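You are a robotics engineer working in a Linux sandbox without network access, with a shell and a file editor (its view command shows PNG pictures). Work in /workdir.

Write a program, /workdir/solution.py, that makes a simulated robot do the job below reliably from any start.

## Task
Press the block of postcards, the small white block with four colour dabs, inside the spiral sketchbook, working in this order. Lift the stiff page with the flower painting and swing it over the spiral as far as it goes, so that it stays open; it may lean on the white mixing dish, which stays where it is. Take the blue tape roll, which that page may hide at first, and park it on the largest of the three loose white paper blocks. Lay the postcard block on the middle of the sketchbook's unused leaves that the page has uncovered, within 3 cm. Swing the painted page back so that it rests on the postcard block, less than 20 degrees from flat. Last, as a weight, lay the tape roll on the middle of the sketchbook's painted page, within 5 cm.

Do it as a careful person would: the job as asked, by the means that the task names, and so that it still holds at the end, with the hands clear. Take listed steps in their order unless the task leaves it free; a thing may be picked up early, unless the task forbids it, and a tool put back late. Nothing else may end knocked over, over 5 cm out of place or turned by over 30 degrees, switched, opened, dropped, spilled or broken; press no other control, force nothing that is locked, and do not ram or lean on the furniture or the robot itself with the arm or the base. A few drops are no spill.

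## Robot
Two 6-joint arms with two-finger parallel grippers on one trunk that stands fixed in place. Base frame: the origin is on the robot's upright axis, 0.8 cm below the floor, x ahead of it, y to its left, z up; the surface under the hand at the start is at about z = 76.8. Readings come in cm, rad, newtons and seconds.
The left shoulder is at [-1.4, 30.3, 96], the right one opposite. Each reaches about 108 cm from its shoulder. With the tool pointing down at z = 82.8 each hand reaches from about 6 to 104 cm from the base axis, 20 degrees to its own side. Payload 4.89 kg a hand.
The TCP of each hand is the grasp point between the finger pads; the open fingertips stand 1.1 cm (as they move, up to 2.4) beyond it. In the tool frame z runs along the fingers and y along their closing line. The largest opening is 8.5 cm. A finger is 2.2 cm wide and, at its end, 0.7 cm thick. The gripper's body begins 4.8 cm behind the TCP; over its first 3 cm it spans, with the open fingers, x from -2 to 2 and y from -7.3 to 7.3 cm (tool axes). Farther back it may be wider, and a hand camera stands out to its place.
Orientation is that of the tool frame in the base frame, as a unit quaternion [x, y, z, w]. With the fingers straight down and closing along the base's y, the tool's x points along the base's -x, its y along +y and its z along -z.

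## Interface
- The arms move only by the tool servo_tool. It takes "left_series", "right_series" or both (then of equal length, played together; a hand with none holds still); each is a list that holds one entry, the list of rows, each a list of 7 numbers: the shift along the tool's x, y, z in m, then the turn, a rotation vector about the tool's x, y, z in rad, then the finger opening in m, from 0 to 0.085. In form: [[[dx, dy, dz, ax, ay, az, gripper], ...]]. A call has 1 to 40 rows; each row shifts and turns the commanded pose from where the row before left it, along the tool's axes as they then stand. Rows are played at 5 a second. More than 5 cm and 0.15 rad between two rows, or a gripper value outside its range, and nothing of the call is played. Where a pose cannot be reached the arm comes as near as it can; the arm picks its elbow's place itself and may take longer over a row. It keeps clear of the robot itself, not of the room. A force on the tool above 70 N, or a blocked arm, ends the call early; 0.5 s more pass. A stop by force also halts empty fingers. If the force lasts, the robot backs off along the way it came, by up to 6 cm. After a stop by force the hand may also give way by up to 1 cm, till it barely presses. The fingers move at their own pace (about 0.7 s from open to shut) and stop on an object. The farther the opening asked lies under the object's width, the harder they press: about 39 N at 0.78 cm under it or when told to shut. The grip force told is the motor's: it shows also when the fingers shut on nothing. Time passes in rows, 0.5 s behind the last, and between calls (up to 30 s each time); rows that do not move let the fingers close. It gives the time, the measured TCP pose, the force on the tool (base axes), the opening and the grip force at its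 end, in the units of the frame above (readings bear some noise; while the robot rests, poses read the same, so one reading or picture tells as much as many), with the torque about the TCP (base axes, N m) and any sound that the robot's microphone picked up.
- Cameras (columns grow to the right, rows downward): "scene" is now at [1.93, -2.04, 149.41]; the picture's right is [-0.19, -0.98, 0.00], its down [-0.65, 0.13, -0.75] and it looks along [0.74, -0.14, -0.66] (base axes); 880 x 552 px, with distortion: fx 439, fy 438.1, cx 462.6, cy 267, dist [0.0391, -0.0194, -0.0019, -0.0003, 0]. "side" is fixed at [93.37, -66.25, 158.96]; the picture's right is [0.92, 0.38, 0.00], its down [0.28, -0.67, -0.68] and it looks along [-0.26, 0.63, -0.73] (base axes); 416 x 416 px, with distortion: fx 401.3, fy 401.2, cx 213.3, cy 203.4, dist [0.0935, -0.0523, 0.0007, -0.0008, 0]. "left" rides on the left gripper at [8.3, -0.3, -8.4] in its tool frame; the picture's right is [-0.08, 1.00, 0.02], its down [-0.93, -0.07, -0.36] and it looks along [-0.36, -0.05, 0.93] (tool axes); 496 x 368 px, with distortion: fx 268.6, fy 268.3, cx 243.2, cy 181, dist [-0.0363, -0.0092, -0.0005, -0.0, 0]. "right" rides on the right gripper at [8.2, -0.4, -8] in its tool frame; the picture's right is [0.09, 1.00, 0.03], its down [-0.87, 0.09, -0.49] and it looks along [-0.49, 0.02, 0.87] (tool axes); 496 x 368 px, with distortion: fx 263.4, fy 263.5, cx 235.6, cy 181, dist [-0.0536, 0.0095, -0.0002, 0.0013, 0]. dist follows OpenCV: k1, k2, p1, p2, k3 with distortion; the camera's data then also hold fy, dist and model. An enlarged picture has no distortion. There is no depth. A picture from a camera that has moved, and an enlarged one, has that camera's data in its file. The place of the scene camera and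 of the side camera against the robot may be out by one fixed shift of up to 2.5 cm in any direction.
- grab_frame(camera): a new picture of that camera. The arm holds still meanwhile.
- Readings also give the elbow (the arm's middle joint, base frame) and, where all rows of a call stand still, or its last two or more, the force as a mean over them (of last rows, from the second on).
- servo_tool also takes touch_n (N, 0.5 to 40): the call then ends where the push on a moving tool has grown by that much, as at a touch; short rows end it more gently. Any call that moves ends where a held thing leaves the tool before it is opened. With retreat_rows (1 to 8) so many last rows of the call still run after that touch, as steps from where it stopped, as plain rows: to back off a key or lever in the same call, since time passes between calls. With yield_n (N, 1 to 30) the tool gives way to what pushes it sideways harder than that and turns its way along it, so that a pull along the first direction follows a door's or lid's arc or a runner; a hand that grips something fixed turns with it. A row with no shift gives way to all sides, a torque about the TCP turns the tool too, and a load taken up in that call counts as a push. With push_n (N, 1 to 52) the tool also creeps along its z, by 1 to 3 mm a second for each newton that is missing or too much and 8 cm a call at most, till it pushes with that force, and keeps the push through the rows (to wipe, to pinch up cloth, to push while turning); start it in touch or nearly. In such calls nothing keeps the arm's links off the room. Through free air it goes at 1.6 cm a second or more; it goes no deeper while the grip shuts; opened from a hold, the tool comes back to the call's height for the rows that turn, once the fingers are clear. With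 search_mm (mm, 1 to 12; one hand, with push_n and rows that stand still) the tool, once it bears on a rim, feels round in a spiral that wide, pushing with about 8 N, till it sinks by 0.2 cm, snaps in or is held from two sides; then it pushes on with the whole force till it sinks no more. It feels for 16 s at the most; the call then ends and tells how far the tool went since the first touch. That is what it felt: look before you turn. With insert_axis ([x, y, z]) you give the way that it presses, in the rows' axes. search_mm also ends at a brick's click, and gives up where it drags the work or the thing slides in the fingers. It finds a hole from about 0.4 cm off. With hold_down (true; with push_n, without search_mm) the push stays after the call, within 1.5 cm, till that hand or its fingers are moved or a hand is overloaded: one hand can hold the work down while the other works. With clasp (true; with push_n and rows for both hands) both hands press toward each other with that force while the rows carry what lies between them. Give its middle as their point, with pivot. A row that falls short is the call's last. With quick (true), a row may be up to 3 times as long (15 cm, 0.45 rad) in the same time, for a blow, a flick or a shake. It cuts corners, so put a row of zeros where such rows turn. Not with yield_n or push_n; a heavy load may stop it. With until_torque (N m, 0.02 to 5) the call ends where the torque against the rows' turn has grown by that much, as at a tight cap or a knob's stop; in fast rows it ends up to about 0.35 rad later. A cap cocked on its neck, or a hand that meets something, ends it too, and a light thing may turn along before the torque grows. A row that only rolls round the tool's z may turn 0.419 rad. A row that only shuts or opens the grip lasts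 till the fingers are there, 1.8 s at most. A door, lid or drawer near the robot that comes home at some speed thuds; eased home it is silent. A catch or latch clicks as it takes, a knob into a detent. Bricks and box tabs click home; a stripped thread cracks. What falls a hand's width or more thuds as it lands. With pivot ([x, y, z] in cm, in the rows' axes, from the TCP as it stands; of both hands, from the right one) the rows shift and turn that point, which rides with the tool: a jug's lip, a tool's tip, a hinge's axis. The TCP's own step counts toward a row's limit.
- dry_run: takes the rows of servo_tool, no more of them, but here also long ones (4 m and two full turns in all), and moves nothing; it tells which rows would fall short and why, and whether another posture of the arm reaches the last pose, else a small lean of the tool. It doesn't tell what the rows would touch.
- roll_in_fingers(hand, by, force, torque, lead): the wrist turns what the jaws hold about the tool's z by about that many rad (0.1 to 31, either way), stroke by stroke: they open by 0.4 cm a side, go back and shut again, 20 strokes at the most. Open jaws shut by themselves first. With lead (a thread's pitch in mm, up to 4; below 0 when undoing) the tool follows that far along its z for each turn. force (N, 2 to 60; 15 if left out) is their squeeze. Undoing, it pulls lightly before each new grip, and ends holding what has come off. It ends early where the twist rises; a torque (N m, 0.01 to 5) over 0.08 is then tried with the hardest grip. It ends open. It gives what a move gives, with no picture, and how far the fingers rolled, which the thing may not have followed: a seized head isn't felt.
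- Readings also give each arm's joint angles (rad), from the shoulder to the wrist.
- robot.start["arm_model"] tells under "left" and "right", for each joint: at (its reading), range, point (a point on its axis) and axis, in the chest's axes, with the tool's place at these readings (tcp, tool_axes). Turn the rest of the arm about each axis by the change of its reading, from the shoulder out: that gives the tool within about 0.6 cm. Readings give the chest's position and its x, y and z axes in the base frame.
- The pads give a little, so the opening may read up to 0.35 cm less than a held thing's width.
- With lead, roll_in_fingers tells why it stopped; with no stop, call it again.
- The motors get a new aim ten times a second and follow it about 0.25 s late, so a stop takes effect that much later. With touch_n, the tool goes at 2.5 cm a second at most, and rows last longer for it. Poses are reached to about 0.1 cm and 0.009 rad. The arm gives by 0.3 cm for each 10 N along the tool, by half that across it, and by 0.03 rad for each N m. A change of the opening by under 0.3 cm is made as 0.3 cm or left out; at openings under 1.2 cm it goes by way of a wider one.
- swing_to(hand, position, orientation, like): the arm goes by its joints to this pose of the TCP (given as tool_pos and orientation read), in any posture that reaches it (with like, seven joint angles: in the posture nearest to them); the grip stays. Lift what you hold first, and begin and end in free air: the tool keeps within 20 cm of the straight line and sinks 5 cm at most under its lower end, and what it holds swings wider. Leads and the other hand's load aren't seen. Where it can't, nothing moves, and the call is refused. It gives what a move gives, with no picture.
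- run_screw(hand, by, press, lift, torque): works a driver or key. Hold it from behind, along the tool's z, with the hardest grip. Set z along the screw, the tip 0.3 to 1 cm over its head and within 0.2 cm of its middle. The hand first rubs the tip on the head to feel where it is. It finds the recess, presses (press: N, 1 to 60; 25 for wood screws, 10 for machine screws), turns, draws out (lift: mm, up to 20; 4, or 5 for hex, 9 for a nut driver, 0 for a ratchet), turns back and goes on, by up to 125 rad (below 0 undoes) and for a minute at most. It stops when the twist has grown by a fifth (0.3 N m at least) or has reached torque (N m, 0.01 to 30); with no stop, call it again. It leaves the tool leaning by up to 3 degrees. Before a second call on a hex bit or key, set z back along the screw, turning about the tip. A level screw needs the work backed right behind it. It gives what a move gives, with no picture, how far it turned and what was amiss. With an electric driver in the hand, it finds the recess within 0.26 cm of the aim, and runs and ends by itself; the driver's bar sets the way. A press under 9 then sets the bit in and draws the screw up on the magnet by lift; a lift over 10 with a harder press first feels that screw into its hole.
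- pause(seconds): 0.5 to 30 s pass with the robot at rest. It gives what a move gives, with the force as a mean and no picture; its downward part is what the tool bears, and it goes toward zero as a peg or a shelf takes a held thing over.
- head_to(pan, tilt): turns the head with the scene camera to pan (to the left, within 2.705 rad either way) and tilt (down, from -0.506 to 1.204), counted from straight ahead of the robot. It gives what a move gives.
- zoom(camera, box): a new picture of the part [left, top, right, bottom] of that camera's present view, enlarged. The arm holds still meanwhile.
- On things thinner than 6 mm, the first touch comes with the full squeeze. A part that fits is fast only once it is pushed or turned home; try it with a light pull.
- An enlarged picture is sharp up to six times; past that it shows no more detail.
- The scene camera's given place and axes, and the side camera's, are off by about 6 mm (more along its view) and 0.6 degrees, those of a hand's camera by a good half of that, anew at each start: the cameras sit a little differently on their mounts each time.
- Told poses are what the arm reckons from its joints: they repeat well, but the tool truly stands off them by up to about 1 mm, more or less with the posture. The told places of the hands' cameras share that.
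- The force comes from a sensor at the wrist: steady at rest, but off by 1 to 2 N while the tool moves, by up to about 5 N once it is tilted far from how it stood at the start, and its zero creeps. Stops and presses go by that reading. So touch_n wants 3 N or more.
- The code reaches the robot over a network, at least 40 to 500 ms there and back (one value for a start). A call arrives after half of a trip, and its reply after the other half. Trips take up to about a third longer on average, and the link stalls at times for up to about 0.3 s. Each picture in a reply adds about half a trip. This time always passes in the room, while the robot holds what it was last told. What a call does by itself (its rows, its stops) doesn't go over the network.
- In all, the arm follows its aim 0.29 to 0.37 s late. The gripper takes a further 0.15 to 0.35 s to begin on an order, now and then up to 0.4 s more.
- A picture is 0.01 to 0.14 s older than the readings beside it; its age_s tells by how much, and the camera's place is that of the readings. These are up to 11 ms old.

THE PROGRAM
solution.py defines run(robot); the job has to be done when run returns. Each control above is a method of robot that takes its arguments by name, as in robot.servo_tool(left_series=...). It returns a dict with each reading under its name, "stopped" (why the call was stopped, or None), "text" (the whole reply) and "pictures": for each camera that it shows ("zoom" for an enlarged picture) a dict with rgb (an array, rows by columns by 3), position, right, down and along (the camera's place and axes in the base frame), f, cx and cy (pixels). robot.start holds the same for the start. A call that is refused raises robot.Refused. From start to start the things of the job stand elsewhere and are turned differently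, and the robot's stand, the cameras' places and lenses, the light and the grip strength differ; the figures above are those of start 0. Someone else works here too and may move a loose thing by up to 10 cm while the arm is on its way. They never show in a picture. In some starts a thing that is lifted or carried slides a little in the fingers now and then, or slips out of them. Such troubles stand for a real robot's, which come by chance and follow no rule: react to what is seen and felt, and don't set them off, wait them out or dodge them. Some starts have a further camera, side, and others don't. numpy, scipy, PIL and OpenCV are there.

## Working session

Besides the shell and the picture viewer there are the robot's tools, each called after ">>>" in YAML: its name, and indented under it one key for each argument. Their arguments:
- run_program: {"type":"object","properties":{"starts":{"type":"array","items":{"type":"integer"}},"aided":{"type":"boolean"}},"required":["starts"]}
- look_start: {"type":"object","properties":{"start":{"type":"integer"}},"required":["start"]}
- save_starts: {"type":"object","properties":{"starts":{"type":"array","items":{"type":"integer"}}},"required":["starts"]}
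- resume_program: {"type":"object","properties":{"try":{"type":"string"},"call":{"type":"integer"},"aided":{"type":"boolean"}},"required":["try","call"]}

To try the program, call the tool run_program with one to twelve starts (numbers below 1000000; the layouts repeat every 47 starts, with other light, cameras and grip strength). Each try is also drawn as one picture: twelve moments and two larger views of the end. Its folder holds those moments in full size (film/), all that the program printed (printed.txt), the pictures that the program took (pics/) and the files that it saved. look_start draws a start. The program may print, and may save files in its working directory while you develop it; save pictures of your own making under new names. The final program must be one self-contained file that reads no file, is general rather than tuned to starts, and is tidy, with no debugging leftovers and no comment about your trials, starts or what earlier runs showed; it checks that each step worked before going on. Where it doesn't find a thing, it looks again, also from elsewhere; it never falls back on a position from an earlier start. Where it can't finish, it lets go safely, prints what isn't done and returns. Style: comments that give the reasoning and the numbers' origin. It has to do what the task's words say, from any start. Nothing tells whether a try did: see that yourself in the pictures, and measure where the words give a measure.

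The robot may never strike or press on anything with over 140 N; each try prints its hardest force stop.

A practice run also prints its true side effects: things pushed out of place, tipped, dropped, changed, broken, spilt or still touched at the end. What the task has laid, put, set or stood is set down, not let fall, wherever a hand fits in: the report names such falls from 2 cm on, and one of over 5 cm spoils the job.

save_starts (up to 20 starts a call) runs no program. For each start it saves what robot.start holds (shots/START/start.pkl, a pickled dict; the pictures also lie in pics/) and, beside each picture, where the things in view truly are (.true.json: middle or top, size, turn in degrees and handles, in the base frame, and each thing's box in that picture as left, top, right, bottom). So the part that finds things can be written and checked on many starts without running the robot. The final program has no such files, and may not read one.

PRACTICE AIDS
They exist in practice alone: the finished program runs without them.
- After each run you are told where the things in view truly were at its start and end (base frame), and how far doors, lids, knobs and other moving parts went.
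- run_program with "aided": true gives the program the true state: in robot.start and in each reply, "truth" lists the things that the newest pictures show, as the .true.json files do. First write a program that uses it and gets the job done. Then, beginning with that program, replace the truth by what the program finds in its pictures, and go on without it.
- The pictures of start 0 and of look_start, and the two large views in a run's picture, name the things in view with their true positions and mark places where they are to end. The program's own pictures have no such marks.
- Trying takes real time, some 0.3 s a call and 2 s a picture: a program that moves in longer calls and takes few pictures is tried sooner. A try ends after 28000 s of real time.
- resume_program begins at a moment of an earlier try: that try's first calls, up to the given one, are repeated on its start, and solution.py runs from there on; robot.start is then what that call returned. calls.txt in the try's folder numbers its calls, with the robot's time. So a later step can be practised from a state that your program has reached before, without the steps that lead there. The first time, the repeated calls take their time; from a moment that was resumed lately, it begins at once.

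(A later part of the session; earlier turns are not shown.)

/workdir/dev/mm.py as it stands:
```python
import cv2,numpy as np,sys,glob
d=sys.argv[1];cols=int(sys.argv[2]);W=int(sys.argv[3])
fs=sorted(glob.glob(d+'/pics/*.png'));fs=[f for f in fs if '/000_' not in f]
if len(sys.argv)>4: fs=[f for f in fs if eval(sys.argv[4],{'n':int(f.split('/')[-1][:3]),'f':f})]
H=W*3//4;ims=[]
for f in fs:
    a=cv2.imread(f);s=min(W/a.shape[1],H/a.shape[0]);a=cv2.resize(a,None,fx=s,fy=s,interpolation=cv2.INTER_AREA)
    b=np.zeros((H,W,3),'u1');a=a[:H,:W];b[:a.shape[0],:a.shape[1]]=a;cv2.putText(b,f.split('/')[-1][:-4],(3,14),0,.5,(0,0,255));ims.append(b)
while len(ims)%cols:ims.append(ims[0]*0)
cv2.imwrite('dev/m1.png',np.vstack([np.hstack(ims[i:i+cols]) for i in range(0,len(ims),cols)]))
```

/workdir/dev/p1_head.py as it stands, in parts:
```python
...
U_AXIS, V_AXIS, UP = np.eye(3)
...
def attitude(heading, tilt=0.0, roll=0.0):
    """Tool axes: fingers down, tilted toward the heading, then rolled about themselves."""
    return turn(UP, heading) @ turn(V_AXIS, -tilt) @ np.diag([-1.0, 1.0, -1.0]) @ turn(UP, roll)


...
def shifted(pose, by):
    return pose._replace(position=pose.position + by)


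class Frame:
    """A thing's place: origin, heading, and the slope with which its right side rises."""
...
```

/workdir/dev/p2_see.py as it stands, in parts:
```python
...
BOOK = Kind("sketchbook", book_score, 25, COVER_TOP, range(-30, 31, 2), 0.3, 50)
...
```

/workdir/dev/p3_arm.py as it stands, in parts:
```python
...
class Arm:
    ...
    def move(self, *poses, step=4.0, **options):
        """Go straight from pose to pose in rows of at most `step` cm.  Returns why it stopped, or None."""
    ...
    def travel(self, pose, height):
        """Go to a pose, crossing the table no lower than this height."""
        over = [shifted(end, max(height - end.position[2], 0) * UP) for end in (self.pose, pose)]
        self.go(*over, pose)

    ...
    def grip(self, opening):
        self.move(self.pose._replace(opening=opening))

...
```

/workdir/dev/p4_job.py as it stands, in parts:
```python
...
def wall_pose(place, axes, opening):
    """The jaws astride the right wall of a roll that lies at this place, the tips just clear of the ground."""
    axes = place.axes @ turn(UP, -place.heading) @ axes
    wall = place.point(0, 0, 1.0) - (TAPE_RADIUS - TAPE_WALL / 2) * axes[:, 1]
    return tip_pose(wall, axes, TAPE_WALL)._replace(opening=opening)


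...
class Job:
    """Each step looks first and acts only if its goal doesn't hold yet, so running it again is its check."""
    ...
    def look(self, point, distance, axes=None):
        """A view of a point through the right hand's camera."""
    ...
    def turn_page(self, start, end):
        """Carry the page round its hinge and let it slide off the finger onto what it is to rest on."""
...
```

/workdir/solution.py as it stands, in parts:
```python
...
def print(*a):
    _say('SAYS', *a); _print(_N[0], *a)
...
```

```bash
cd /workdir; ls runs/012_start0; head -130 runs/012_start0/log.txt | cut -c1-230; python3 dev/mm.py runs/012_start0 4 400 'n<50'
```

```text
calls.txt
film
film.png
log.txt
pics
printed.txt
solution.py
views.pkl
  0 STEP survey
  1     servo_tool left t 3.4 [39.98, 48.29, 114.0] F [-0.2, -0.3, 0.0] op 8.52 {}  
  2     servo_tool right t 5.9 [39.94, -48.32, 113.98] F [0.3, -0.2, -0.1] op 8.52 {}  
  4 FIND sketchbook reach 45 score 0.77 [96.2 -6.4 76.5] err [ 3.1 -1.2] 0.7
  4 FIND large paper block reach 45 score 0.73 [65.1  4.1 76.5] err [ 2.9 -1.2] -0.5
  4 FIND postcard block reach 45 score 0.75 [ 62.2 -29.2  76.5] err [ 2.9 -2. ] 0.2
  5     servo_tool right t 15.9 [62.24, 4.58, 104.64] F [0.0, -0.4, 0.0] op 8.52 {}  
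  6 FIND large paper block reach 13 score 0.68 [61.8  5.1 76.5] err [-0.4 -0.2] 0.0
  7     servo_tool right t 18.4 [61.8, 4.99, 82.83] F [0.5, -0.1, 0.0] op 4.52 {}  
  8     servo_tool right t 21.8 [61.8, 4.98, 80.07] F [0.0, 0.0, 1.1] op 4.52 {'touch_n': 4} stopped in row 14 (right hand): the force on the tool changed by as much as was asked; the commanded pose now lies on the row's line, as 
  9     servo_tool right t 24.4 [59.04, 5.54, 104.79] F [0.3, -0.1, -0.4] op 8.52 {}  
 10 FIND large paper block reach 13 score 0.51 [61.8  5.1 76.5] err [-0.4 -0.2] 0.0
 11     servo_tool right t 27.1 [72.08, -6.37, 108.96] F [-0.7, 1.5, -1.3] op 8.52 {}  
 12 FIND sketchbook reach 13 score 0.71 [92.4 -5.3 76.8] err [-0.7 -0.1] 0.3
 12 TABLE err -0.03
 12 STEP open_page
 13     servo_tool right t 29.6 [68.18, -4.91, 108.94] F [0.6, 0.8, -1.5] op 8.52 {}  
 14 FIND sketchbook reach 13 score 0.70 [92.4 -5.2 76.8] err [-0.7  0. ] 0.7
 14 ANGLE 27.5 true 28.2
 15     servo_tool right t 33.9 [76.41, -20.21, 86.38] F [-0.5, 1.1, -1.7] op 6.64 {}  
 16     servo_tool right t 36.7 [81.47, -20.12, 86.51] F [-0.3, 0.8, -1.9] op 6.64 {'touch_n': 8}  
 17     servo_tool right t 43.3 [82.18, 10.31, 84.81] F [-0.4, 0.9, -2.1] op 8.52 {}  
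 17        painted page moved [-0.1 19.9 -1.5] to [93.1, 5.1, 81.4] {'now': 158.0}
 18     servo_tool right t 46.0 [77.22, 10.25, 84.85] F [0.0, 1.0, -2.0] op 8.52 {}  
 19     servo_tool right t 49.6 [68.15, -5.03, 108.97] F [0.3, 1.2, -1.2] op 8.52 {}  
 20 FIND sketchbook reach 13 score 0.67 [92.4 -5.3 76.8] err [-0.8 -0.1] 0.7
 20 ANGLE 157.5 true 158.0
 20 STEP park_tape
 21     servo_tool right t 52.8 [59.01, 5.51, 105.13] F [0.2, -0.1, -0.6] op 8.52 {}  
 22 FIND large paper block reach 13 score 0.66 [61.7  5.2 76.8] err [-0.5 -0.1] 0.0
 23     servo_tool right t 56.5 [90.0, -16.5, 92.12] F [-0.1, 1.0, -0.8] op 8.52 {}  
 24 FIND tape roll reach 13 score 0.76 [ 92.6 -15.5  77.6] err [-0.4 -0.1] 0.0
 25     servo_tool right t 58.3 [92.64, -20.14, 85.01] F [0.4, 0.4, 0.1] op 5.52 {}  
 26     servo_tool right t 60.9 [92.61, -20.23, 80.99] F [0.3, -0.1, 0.3] op 5.52 {'touch_n': 5}  
 27     servo_tool right t 62.5 [92.62, -20.24, 80.98] F [0.3, 0.2, 0.7] op 1.92 {}  
 27        masking tape moved [-0.4 -0.3  0. ] to [92.6, -15.7, 78.9] {'yaw': -86.0, 'tilt': 0, 'foot_top_z': [77.6, 80.1]}
 28     servo_tool right t 63.9 [92.6, -20.24, 82.79] F [0.0, 0.2, -0.3] op 0.0 {} stopped in row 3 (right hand): the held thing left the tool; the commanded pose is now the measured one 
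 28 SAYS Once more, because the right hand was stopped (stopped in row 3 (right hand): the held thing left the tool; the commanded pose is now the measured one).
 29     servo_tool right t 65.7 [92.6, -20.25, 82.79] F [0.3, 0.5, -0.6] op 4.52 {}  
 30     servo_tool right t 69.7 [58.88, 5.52, 105.07] F [0.3, 0.2, -0.2] op 8.52 {}  
 31 FIND large paper block reach 13 score 0.72 [61.7  5.2 76.8] err [-0.5 -0.1] -0.5
 32     servo_tool right t 73.4 [90.13, -15.04, 92.65] F [-0.5, 0.7, -0.5] op 8.52 {}  
 33 FIND tape roll reach 13 score 0.74 [ 92.1 -15.9  77.9] err [-0.5 -0.3] -0.0
 34     servo_tool right t 75.3 [92.08, -20.53, 85.26] F [0.2, 0.4, 0.0] op 5.52 {}  
 35     servo_tool right t 77.6 [92.06, -20.58, 81.28] F [0.4, 0.0, 0.1] op 5.52 {'touch_n': 5}  
 36     servo_tool right t 79.4 [92.07, -20.58, 81.3] F [0.2, 0.2, 0.3] op 1.8 {}  
 36        masking tape moved [-0.5 -0.4  0. ] to [92.1, -16.0, 78.9] {'yaw': -80.0, 'tilt': 0, 'foot_top_z': [77.6, 80.2]}
 37     servo_tool right t 80.6 [92.07, -20.61, 82.82] F [0.2, 0.0, -1.5] op 1.8 {}  
 37        masking tape moved [0.  0.  1.5] to [92.1, -16.0, 80.4] {'yaw': -80.0, 'tilt': 0, 'foot_top_z': [79.1, 81.7]}
 38     servo_tool right t 83.0 [71.09, -20.85, 82.89] F [0.5, 0.3, -0.4] op 0.0 {} stopped in row 9 (right hand): the held thing left the tool; the commanded pose is now the measured one 
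 38        masking tape moved [-12.3  -0.2  -1.5] to [79.8, -16.2, 78.9] {'yaw': -79.0, 'tilt': 0, 'foot_top_z': [77.6, 80.1]}
 38 SAYS Once more, because the right hand was stopped (stopped in row 9 (right hand): the held thing left the tool; the commanded pose is now the measured one).
 39     servo_tool right t 84.5 [71.09, -20.84, 82.92] F [0.7, 0.2, -0.2] op 4.48 {}  
 40     servo_tool right t 87.7 [58.88, 5.62, 104.97] F [0.4, -0.4, -0.2] op 8.48 {}  
 41 FIND large paper block reach 13 score 0.55 [61.7  5.2 76.8] err [-0.5 -0.1] -0.5
 42     servo_tool right t 90.9 [72.36, -15.0, 92.78] F [0.0, 0.4, -0.2] op 8.48 {}  
 43 FIND tape roll reach 13 score 0.77 [ 79.3 -16.2  77.9] err [-0.5 -0. ] -0.0
 44     servo_tool right t 92.9 [80.63, -15.82, 92.77] F [0.1, 0.1, -0.3] op 8.48 {}  
 45 FIND tape roll reach 13 score 0.80 [ 79.3 -16.2  77.9] err [-0.5 -0. ] -0.0
 46     servo_tool right t 94.6 [79.27, -21.02, 85.3] F [0.5, 0.2, 0.1] op 5.48 {}  
 47     servo_tool right t 97.1 [79.39, -20.92, 81.23] F [0.2, 0.3, 0.2] op 5.48 {'touch_n': 5}  
 48     servo_tool right t 98.9 [79.37, -20.92, 81.24] F [0.2, 0.2, -0.2] op 1.64 {}  
 48        masking tape moved [-0.4 -0.1  0. ] to [79.4, -16.3, 78.9] {'yaw': -74.0, 'tilt': 0, 'foot_top_z': [77.6, 80.2]}
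 49     servo_tool right t 100.2 [79.37, -20.9, 82.91] F [0.1, 0.1, -0.5] op 0.0 {} stopped in row 3 (right hand): the held thing left the tool; the commanded pose is now the measured one 
 49 SAYS Once more, because the right hand was stopped (stopped in row 3 (right hand): the held thing left the tool; the commanded pose is now the measured one).
 50     servo_tool right t 101.8 [79.37, -20.9, 82.91] F [0.0, -0.4, -0.4] op 4.56 {}  
 51     servo_tool right t 105.2 [58.93, 5.61, 105.1] F [-0.1, -0.1, -0.4] op 8.52 {}  
 52 FIND large paper block reach 13 score 0.40 [61.6  5.3 76.8] err [-0.6 -0. ] -0.5
 53     servo_tool right t 108.7 [80.56, -15.16, 92.69] F [0.2, 0.2, -0.2] op 8.52 {}  
 54 FIND tape roll reach 13 score 0.81 [ 78.9 -16.4  77.9] err [-0.5 -0. ] -0.0
 55     servo_tool right t 110.4 [78.87, -21.05, 85.31] F [0.5, 0.3, 0.0] op 5.52 {}  
 56     servo_tool right t 113.0 [78.84, -21.14, 81.21] F [0.0, 0.2, 0.1] op 5.52 {'touch_n': 5}  
 57     servo_tool right t 115.3 [78.83, -21.13, 81.21] F [0.0, 0.4, 0.0] op 1.8 {}  
 57        masking tape moved [-0.6 -0.1  0. ] to [78.8, -16.5, 78.9] {'yaw': -70.0, 'tilt': 1, 'foot_top_z': [77.5, 80.2]}
 58     servo_tool right t 116.7 [78.8, -21.15, 82.89] F [0.3, -0.3, -1.5] op 1.8 {}  
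 58        masking tape moved [ 0.  -0.1  1.6] to [78.8, -16.6, 80.5] {'yaw': -70.0, 'tilt': 1, 'foot_top_z': [79.2, 81.9]}
 59     servo_tool right t 120.5 [61.7, 0.62, 82.89] F [-0.3, -0.2, -1.3] op 1.8 {}  
 59        masking tape moved [-17.1  21.8   0.1] to [61.7, 5.2, 80.6] {'yaw': -70.0, 'tilt': 0, 'foot_top_z': [79.3, 81.9]}
 60     servo_tool right t 122.7 [61.72, 0.6, 81.52] F [0.5, 0.1, 1.5] op 1.8 {'touch_n': 4} stopped in row 8 (right hand): the force on the tool changed by as much as was asked; the commanded pose now lies on the row's line, as f
 60        masking tape moved [ 0.   0.  -1.4] to [61.7, 5.2, 79.2] {'yaw': -70.0, 'tilt': 0, 'foot_top_z': [77.9, 80.4]}
 61     servo_tool right t 124.1 [61.72, 0.59, 81.52] F [0.3, 0.2, 0.3] op 4.52 {}  
 62     servo_tool right t 125.5 [61.62, 0.59, 85.51] F [0.4, 0.2, -0.3] op 4.52 {}  
 63     servo_tool right t 127.6 [58.93, 5.76, 105.05] F [0.4, 0.0, -0.7] op 8.52 {}  
 64 FIND large paper block reach 13 score 0.18 None 
 65     servo_tool right t 130.2 [55.89, 5.56, 114.63] F [0.8, 0.2, -0.3] op 8.52 {}  
 66 FIND large paper block reach 25 score 0.35 None 
 67     servo_tool right t 135.3 [40.13, -48.22, 113.74] F [0.4, 0.3, 0.3] op 8.52 {}  
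 69 FIND large paper block reach 45 score 0.50 [ 89.1 -18.2  76.8] err [ 26.9 -23.5] -48.0
 70     servo_tool right t 142.0 [86.29, -17.81, 105.0] F [0.0, -0.2, 0.2] op 8.52 {}  
 71 FIND large paper block reach 13 score 0.49 [ 85.8 -16.7  76.8] err [ 23.6 -22. ] -47.5
 72     servo_tool right t 145.9 [62.96, 6.5, 92.67] F [0.4, -0.2, -0.2] op 8.52 {}  
 73 FIND tape roll reach 13 score 0.81 [61.4  5.1 77.9] err [-0.3 -0.1] -0.0
 74     servo_tool right t 147.5 [61.37, 0.37, 85.3] F [0.2, -0.2, 0.3] op 5.52 {}  
 75     servo_tool right t 150.1 [61.46, 0.45, 81.27] F [0.3, 0.1, 0.3] op 5.52 {'touch_n': 5}  
 76     servo_tool right t 151.8 [61.46, 0.45, 81.29] F [0.0, 0.2, 0.3] op 1.84 {}  
 76        masking tape moved [-0.2 -0.2  0. ] to [61.5, 5.0, 79.2] {'yaw': -68.0, 'tilt': 0, 'foot_top_z': [77.9, 80.4]}
 77     servo_tool right t 153.0 [61.38, 0.42, 82.83] F [0.5, -0.1, -1.7] op 1.84 {}  
 77        masking tape moved [-0.1  0.   1.5] to [61.4, 5.0, 80.7] {'yaw': -68.0, 'tilt': 0, 'foot_top_z': [79.5, 82.0]}
 78     servo_tool right t 157.4 [85.96, -21.32, 82.95] F [0.0, -0.2, -1.1] op 1.84 {}  
 78        masking tape moved [ 24.6 -21.7   0.2] to [86.0, -16.7, 80.9] {'yaw': -68.0, 'tilt': 0, 'foot_top_z': [79.6, 82.1]}
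 79     servo_tool right t 160.2 [86.04, -21.32, 80.98] F [0.1, 0.0, 0.6] op 1.84 {'touch_n': 4} stopped in row 11 (right hand): the force on the tool changed by as much as was asked; the commanded pose now lies on the row's line,
 79        masking tape moved [ 0.  0. -2.] to [86.0, -16.7, 78.9] {'yaw': -68.0, 'tilt': 0, 'foot_top_z': [77.6, 80.2]}
 80     servo_tool right t 161.6 [86.04, -21.32, 80.99] F [0.0, -0.2, 0.4] op 4.48 {}  
 81     servo_tool right t 162.9 [85.99, -21.29, 84.96] F [0.4, 0.5, -0.1] op 4.48 {}  
 82     servo_tool right t 165.1 [83.09, -16.22, 105.05] F [0.2, 0.2, -0.6] op 8.48 {}  
 83 FIND large paper block reach 13 score 0.38 [ 99.2 -16.   76.8] err [ 37.  -21.3] -51.0
 84     servo_tool right t 167.7 [89.53, -18.38, 103.38] F [-0.3, 0.4, -0.5] op 8.48 {}  
 85 FIND large paper block reach 13 score 0.49 [ 99.4 -16.8  76.8] err [ 37.2 -22.1] -48.0
 86     servo_tool right t 170.2 [87.28, -15.33, 92.72] F [0.4, -0.2, 0.5] op 8.48 {}  
 87 FIND tape roll reach 13 score 0.80 [ 85.6 -16.8  77.9] err [-0.4 -0.1] -0.0
 88     servo_tool right t 172.1 [86.23, -21.56, 85.23] F [-0.6, 0.8, -0.2] op 5.56 {}  
 89     servo_tool right t 174.7 [86.14, -21.49, 81.24] F [-0.2, 0.7, -0.1] op 5.56 {'touch_n': 5}  
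 90     servo_tool right t 176.4 [86.13, -21.49, 81.27] F [-0.1, 0.9, 0.5] op 1.72 {}  
 90        masking tape moved [-0.6 -0.3  0. ] to [85.4, -17.0, 78.9] {'yaw': -60.0, 'tilt': 0, 'foot_top_z': [77.6, 80.1]}
 91     servo_tool right t 177.6 [86.25, -21.48, 82.78] F [0.0, 0.5, -1.2] op 1.72 {}  
 91        masking tape moved [0.1 0.  1.5] to [85.5, -17.0, 80.4] {'yaw': -60.0, 'tilt': 1, 'foot_top_z': [79.1, 81.7]}
 92     servo_tool right t 182.4 [99.92, -21.49, 82.78] F [-0.5, 0.5, -1.1] op 1.68 {}  
 92        masking tape moved [13.8  0.  -0.1] to [99.3, -17.0, 80.3] {'yaw': -60.0, 'tilt': 6, 'foot_top_z': [78.5, 82.2]}
 93     servo_tool right t 184.4 [99.93, -21.5, 81.83] F [0.6, 0.5, 1.0] op 1.68 {'touch_n': 4} stopped in row 7 (right hand): the force on the tool changed by as much as was asked; the commanded pose now lies on the row's line, a
 93        masking tape moved [ 0.   0.  -0.9] to [99.3, -17.0, 79.4] {'yaw': -60.0, 'tilt': 6, 'foot_top_z': [77.6, 81.3]}
 94     servo_tool right t 186.0 [99.92, -21.5, 81.83] F [0.0, 0.2, 0.1] op 4.48 {}  
 94        masking tape moved [ 0.  -0.1 -0.5] to [99.3, -17.1, 78.9] {'yaw': -63.0, 'tilt': 0, 'foot_top_z': [77.6, 80.1]}
 95     servo_tool right t 187.3 [99.94, -21.48, 85.89] F [0.2, 0.8, -0.7] op 4.48 {}  
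 96     servo_tool right t 189.5 [89.61, -19.1, 103.32] F [0.3, 0.5, -0.1] op 8.48 {}  
 97 FIND large paper block reach 13 score 0.29 None 
 98     servo_tool right t 191.9 [84.56, -20.45, 111.82] F [0.2, 0.9, -0.1] op 8.48 {}  
 99 FIND large paper block reach 25 score 0.44 [ 85.9 -16.9  76.8] err [ 23.7 -22.2] -46.5
100     servo_tool right t 194.8 [83.19, -16.44, 105.05] F [0.5, 0.1, -0.2] op 8.48 {}  
101 FIND large paper block reach 13 score 0.72 [ 85.8 -16.6  76.8] err [ 23.6 -21.9] -47.0
102     servo_tool right t 197.6 [96.46, -16.35, 92.58] F [-0.4, 0.4, -0.1] op 8.48 {}  
```

View /workdir/dev/m1.png

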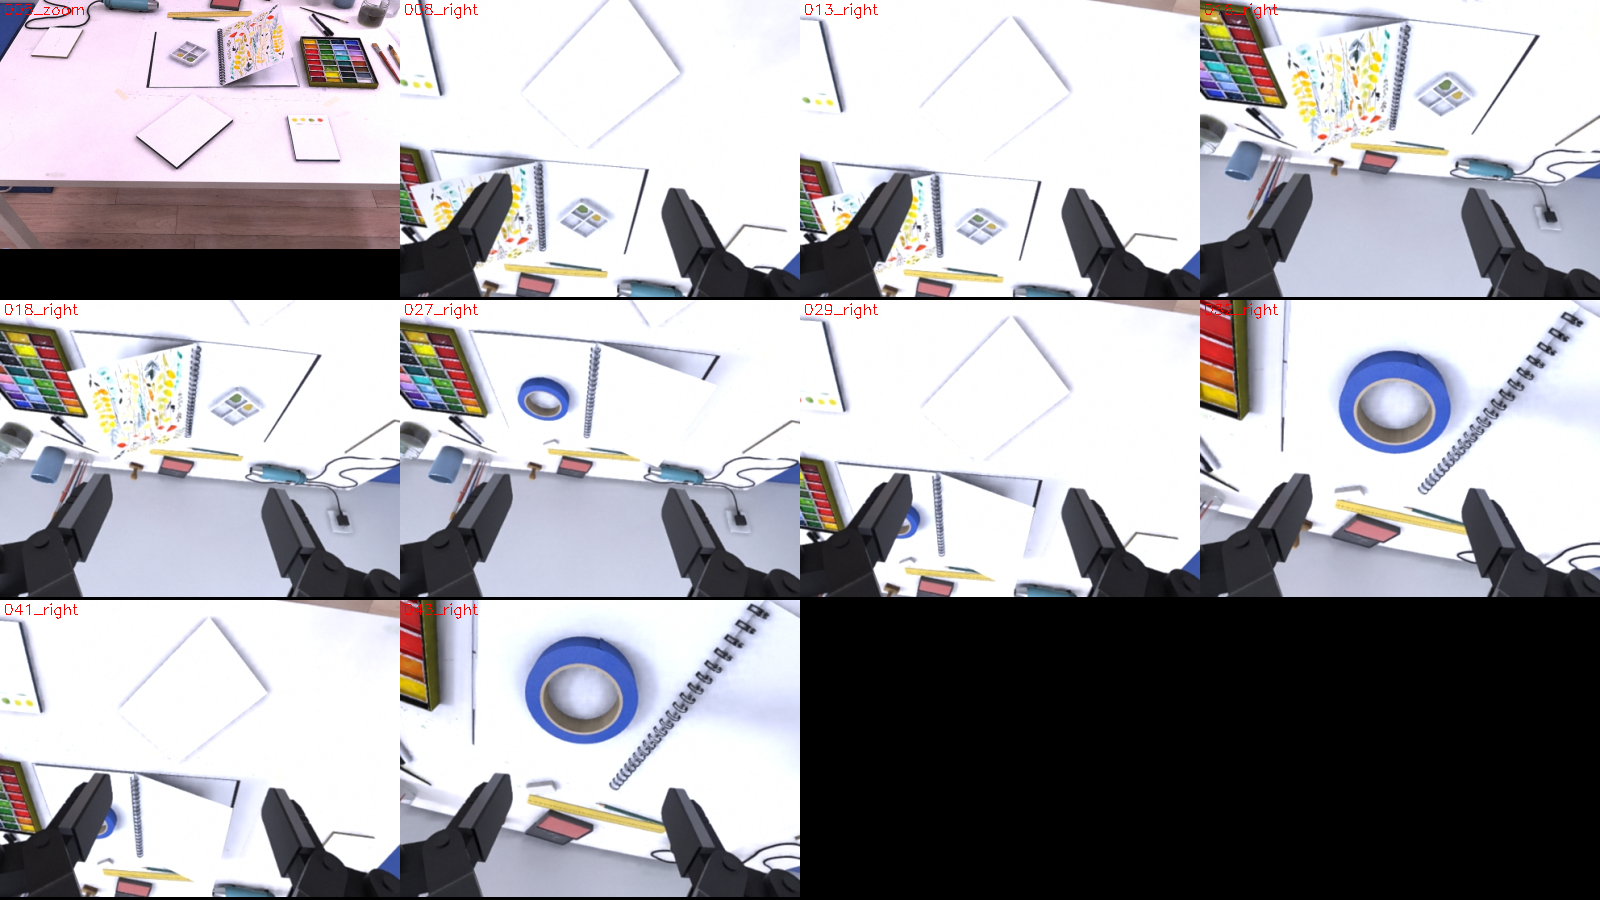

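```bash
cd /workdir/dev; head -30 ../runs/012_start0/calls.txt | cut -c1-150; cat > e9.py <<'E'
np.set_printoptions(precision=2, suppress=True, linewidth=200)
def run(robot):
    j=Job(robot);a=j.right;T={}
    rd=a.read
    def read(rep):
        for t in rep.get('truth') or []:T[t['name']]=t
        a.rep=rep
        return rd(rep)
    a.read=read;read(robot.start)
    j.table=zt=T['sketchbook']['foot_top_z'][0]
    book=j.places[BOOK]=Frame(np.r_[T['painted page']['pivot'][:2],zt],T['sketchbook']['yaw']+90)
    j.look(np.r_[T['large paper block']['centre'][:2],zt],38)
    robot.zoom(camera='right',box=[100,0,380,208])
    j.turn_page(28,160)
    for tilt,h,g in [(0,1.0,0),(0,.35,0),(0,.35,1.4),(25,.8,0),(25,.8,1.4),(0,1.0,1.4)]*2:
        t=T['masking tape'];p=Frame(np.r_[t['centre'][:2],zt+.8])
        w=shifted(wall_pose(p,attitude(0,tilt),5.5),(h-1)*UP+[-.4,0,0])
        a.travel(w,zt+12);a.grip(g);o=a.opening,a.rep['right_grasp_force']
        w=w._replace(opening=g)
        s=a.move(shifted(w,[0,0,1.6]),step=.8) or a.move(shifted(w,[-5,0,1.6]),shifted(w,[5,0,1.6]),shifted(w,[-5,0,1.6]),shifted(w,[.4,0,1.6]),step=2.5)
        print(tilt,h,g,o,a.opening,T['masking tape']['tilt'],T['masking tape']['foot_top_z'],(s or '')[:60])
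        a.move(w,step=.5);a.grip(4.5)
E
cat p1_head.py p2_see.py p3_arm.py p4_job.py e9.py > ../solution.py
```

```text
1 3.4 s servo_tool
2 5.9 s servo_tool
3 7.2 s head_to
4 7.3 s zoom
5 15.9 s servo_tool
6 16.0 s grab_frame
7 18.4 s servo_tool
8 21.8 s servo_tool
9 24.4 s servo_tool
10 24.4 s grab_frame
11 27.1 s servo_tool
12 27.2 s grab_frame
13 29.6 s servo_tool
14 29.6 s grab_frame
15 33.9 s servo_tool
16 36.7 s servo_tool
17 43.3 s servo_tool
18 46.0 s servo_tool
19 49.6 s servo_tool
20 49.7 s grab_frame
21 52.8 s servo_tool
22 52.9 s grab_frame
23 56.5 s servo_tool
24 56.6 s grab_frame
25 58.3 s servo_tool
26 60.9 s servo_tool
27 62.5 s servo_tool
28 63.9 s servo_tool
29 65.7 s servo_tool
30 69.7 s servo_tool
```

>>> run_program:
  starts: [0,1,2]
  aided: true

```text
start 0: the program ran to its end; ended at 172 s after 80 calls; force stops 0; side effects: the hand isn't clear of tape; picture: runs/013_start0/film.png
truly, at the start (base frame, cm): painted page middle [93.2, -14.8, 82.9], turned to 28.2 degrees (shut 0.0, open 180.0); masking tape middle [93.0, -15.4, 78.9], turned -91.0 degrees; large paper block middle [62.2, 5.3, 77.4], turned -132.0 degrees; postcard block middle [59.3, -27.2, 77.2], turned -91.0 degrees; sketchbook middle [93.2, -15.9, 77.8], turned -90.0 degrees
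truly, at the end (base frame, cm): painted page middle [93.2, 5.1, 81.3], turned to 158.1 degrees (shut 0.0, open 180.0); masking tape middle [87.3, -17.1, 78.9], turned -15.0 degrees; large paper block middle [62.2, 5.3, 77.4], turned -132.0 degrees; postcard block middle [59.3, -27.2, 77.2], turned -91.0 degrees; sketchbook middle [93.3, -15.9, 77.8], turned -90.0 degrees; vermilion paint pan middle [88.7, -33.5, 77.7], turned -93.0 degrees; carmine paint pan middle [86.0, -33.6, 77.7], turned -93.0 degrees; rose madder paint pan middle [83.2, -33.2, 77.7], turned -93.0 degrees; red paint pan middle [91.4, -33.7, 77.7], turned -93.0 degrees; crimson paint pan middle [80.5, -33.2, 77.7], turned -93.0 degrees; scarlet paint pan middle [94.2, -33.9, 77.7], turned -93.0 degrees; orange paint pan middle [96.9, -34.3, 77.7], turned -93.0 degrees; moss green paint pan middle [88.5, -38.1, 77.7], turned -93.0 degrees; olive green paint pan middle [85.7, -38.1, 77.7], turned -93.0 degrees; lemon yellow paint pan middle [83.0, -37.7, 77.7], turned -93.0 degrees; lime green paint pan middle [91.2, -38.2, 77.7], turned -93.0 degrees
truly, parts that move: painted page turns from 0 (shut) to 180 (open) degrees: 28.2 at the start, 28.2 to 158.1 on the way, 158.1 at the end; sketchbook cover turns from 0 (shut) to 180 (open) degrees: 180 at the start, 180 to 180 on the way, 180 at the end
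0 1.0 0 (1.92, 39.2) 1.84 0 [79.1, 81.6] 
0 0.35 0 (1.72, 39.1) 1.72 0 [79.1, 81.7] 
0 0.35 1.4 (1.68, 17.1) 1.64 0 [77.6, 80.1] 
25 0.8 0 (2.04, 38.9) 2.04 1 [79.4, 82.2] 
25 0.8 1.4 (1.96, 22.4) 1.96 0 [79.2, 81.8] 
0 1.0 1.4 (1.72, 17.5) 1.72 0 [79.3, 81.8] 
0 1.0 0 (1.68, 38.1) 1.68 0 [79.2, 81.8] 
0 0.35 0 (1.84, 38.3) 1.84 0 [79.3, 81.9] 
0 0.35 1.4 (1.88, 18.6) 1.88 0 [79.1, 81.7] 
25 0.8 0 (2.0, 38.2) 2.0 1 [79.2, 81.9] 
25 0.8 1.4 (1.92, 22.0) 1.92 0 [79.1, 81.6] 
0 1.0 1.4 (1.64, 17.7) 1.64 0 [79.2, 81.9]

start 1: the program crashed; ended at 24 s after 9 calls; force stops 0; side effects: none; picture: runs/013_start1/film.png
truly, at the start (base frame, cm): painted page middle [96.5, -2.9, 82.0], turned to 28.2 degrees (shut 0.0, open 180.0); masking tape middle [96.3, -3.5, 78.0], turned -83.0 degrees; large paper block middle [57.9, 12.3, 76.5], turned -126.0 degrees; postcard block middle [72.3, -17.1, 76.4], turned -83.0 degrees; sketchbook middle [96.6, -3.9, 76.9], turned -82.0 degrees
truly, at the end (base frame, cm): painted page middle [94.0, 17.1, 79.9], turned to 161.4 degrees (shut 0.0, open 180.0); masking tape middle [96.5, -3.5, 78.0], turned -83.0 degrees; large paper block middle [57.9, 12.3, 76.5], turned -126.0 degrees; postcard block middle [72.3, -17.1, 76.4], turned -83.0 degrees; sketchbook middle [96.8, -4.0, 76.9], turned -82.0 degrees; mixing dish middle [95.0, 16.8, 77.1], turned -73.0 degrees; sketchbook cover middle [93.8, 18.3, 76.1], turned to 180.0 degrees (shut 0.0, open 180.0); vermilion paint pan middle [94.4, -25.1, 76.8], turned -85.0 degrees; red paint pan middle [97.1, -24.8, 76.8], turned -85.0 degrees; carmine paint pan middle [91.7, -25.6, 76.8], turned -85.0 degrees; rose madder paint pan middle [89.0, -25.6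, 76.8], turned -85.0 degrees; scarlet paint pan middle [99.8, -24.7, 76.8], turned -85.0 degrees; crimson paint pan middle [86.3, -26.0, 76.8], turned -85.0 degrees; orange paint pan middle [102.6, -24.6, 76.8], turned -84.0 degrees; gamboge yellow paint pan middle [105.3, -24.3, 76.8], turned -84.0 degrees; eraser middle [118.7, 2.0, 76.6], turned -79.0 degrees
truly, parts that move: painted page turns from 0 (shut) to 180 (open) degrees: 28.2 at the start, 28.2 to 161.4 on the way, 161.4 at the end; sketchbook cover turns from 0 (shut) to 180 (open) degrees: 180 at the start, 180 to 180 on the way, 180 at the end
Traceback (most recent call last):
  File "solution.py", line 822, in run
    a.travel(w,zt+12);a.grip(g);o=a.opening,a.rep['right_grasp_force']
    ~~~~~~~~^^^^^^^^^
  File "solution.py", line 403, in travel
    self.go(*over, pose)
    ~~~~~~~^^^^^^^^^^^^^
  File "solution.py", line 398, in go
    raise Mishap(f"the {self.hand} hand fell short")
<run_path>.Mishap: the right hand fell short

start 2: the program crashed; ended at 25 s after 9 calls; force stops 0; side effects: none; picture: runs/013_start2/film.png
truly, at the start (base frame, cm): painted page middle [94.1, -0.9, 81.6], turned to 28.2 degrees (shut 0.0, open 180.0); masking tape middle [94.0, -1.4, 77.6], turned -84.0 degrees; large paper block middle [62.0, 22.6, 76.1], turned -122.0 degrees; postcard block middle [58.3, -11.3, 75.9], turned -84.0 degrees; sketchbook middle [94.3, -1.9, 76.4], turned -83.0 degrees
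truly, at the end (base frame, cm): painted page middle [91.7, 18.9, 80.3], turned to 156.4 degrees (shut 0.0, open 180.0); masking tape middle [94.0, -1.4, 77.6], turned -84.0 degrees; large paper block middle [62.0, 22.6, 76.1], turned -122.0 degrees; postcard block middle [58.3, -11.3, 75.9], turned -84.0 degrees; sketchbook middle [94.3, -1.9, 76.4], turned -83.0 degrees; mixing dish middle [91.3, 18.2, 76.7], turned -106.0 degrees; scarlet paint pan middle [94.3, -20.7, 76.3], turned -79.0 degrees; red paint pan middle [91.6, -21.2, 76.3], turned -79.0 degrees; orange paint pan middle [97.0, -20.4, 76.3], turned -79.0 degrees; vermilion paint pan middle [88.9, -21.7, 76.3], turned -79.0 degrees; gamboge yellow paint pan middle [99.7, -19.8, 76.3], turned -79.0 degrees; sketchbook cover middle [91.5, 20.5, 75.7], turned to 180.0 degrees (shut 0.0, open 180.0); carmine paint pan middle [86.3, -22.5, 76.3], turned -79.0 degrees; rose madder paint pan middle [83.5, -22.8, 76.3], turned -79.0 degrees; crimson paint pan middle [80.9, -23.4, 76.3], turned -79.0 degrees; lime green paint pan middle [92.5, -25.6, 76.3], turned -79.0 degrees
truly, parts that move: painted page turns from 0 (shut) to 180 (open) degrees: 28.2 at the start, 28.2 to 156.4 on the way, 156.4 at the end; sketchbook cover turns from 0 (shut) to 180 (open) degrees: 180 at the start, 180 to 180 on the way, 180 at the end
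Traceback (most recent call last):
  File "solution.py", line 822, in run
    a.travel(w,zt+12);a.grip(g);o=a.opening,a.rep['right_grasp_force']
    ~~~~~~~~^^^^^^^^^
  File "solution.py", line 403, in travel
    self.go(*over, pose)
    ~~~~~~~^^^^^^^^^^^^^
  File "solution.py", line 398, in go
    raise Mishap(f"the {self.hand} hand fell short")
<run_path>.Mishap: the right hand fell short
```

```bash
cd /workdir; python3 - <<'E'
import cv2,glob,numpy as np
rows=[]
for s in (0,1,2):
    fs=[f for f in sorted(glob.glob(f'runs/013_start{s}/pics/*.png')) if '/000_' not in f]
    ims=[cv2.imread(f) for f in fs];print(fs,[(i.shape,np.median(i)) for i in ims])
    rows.append(np.vstack([cv2.resize(i,(496,368),interpolation=cv2.INTER_AREA) for i in ims]))
cv2.imwrite('dev/m1.png',np.hstack(rows))
E
```

```text
['runs/013_start0/pics/004_right.png', 'runs/013_start0/pics/005_zoom.png'] [((368, 496, 3), np.float64(255.0)), ((369, 496, 3), np.float64(254.0))]
['runs/013_start1/pics/004_right.png', 'runs/013_start1/pics/005_zoom.png'] [((368, 496, 3), np.float64(190.0)), ((369, 496, 3), np.float64(192.0))]
['runs/013_start2/pics/004_right.png', 'runs/013_start2/pics/005_zoom.png'] [((368, 496, 3), np.float64(176.0)), ((369, 496, 3), np.float64(167.0))]
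```

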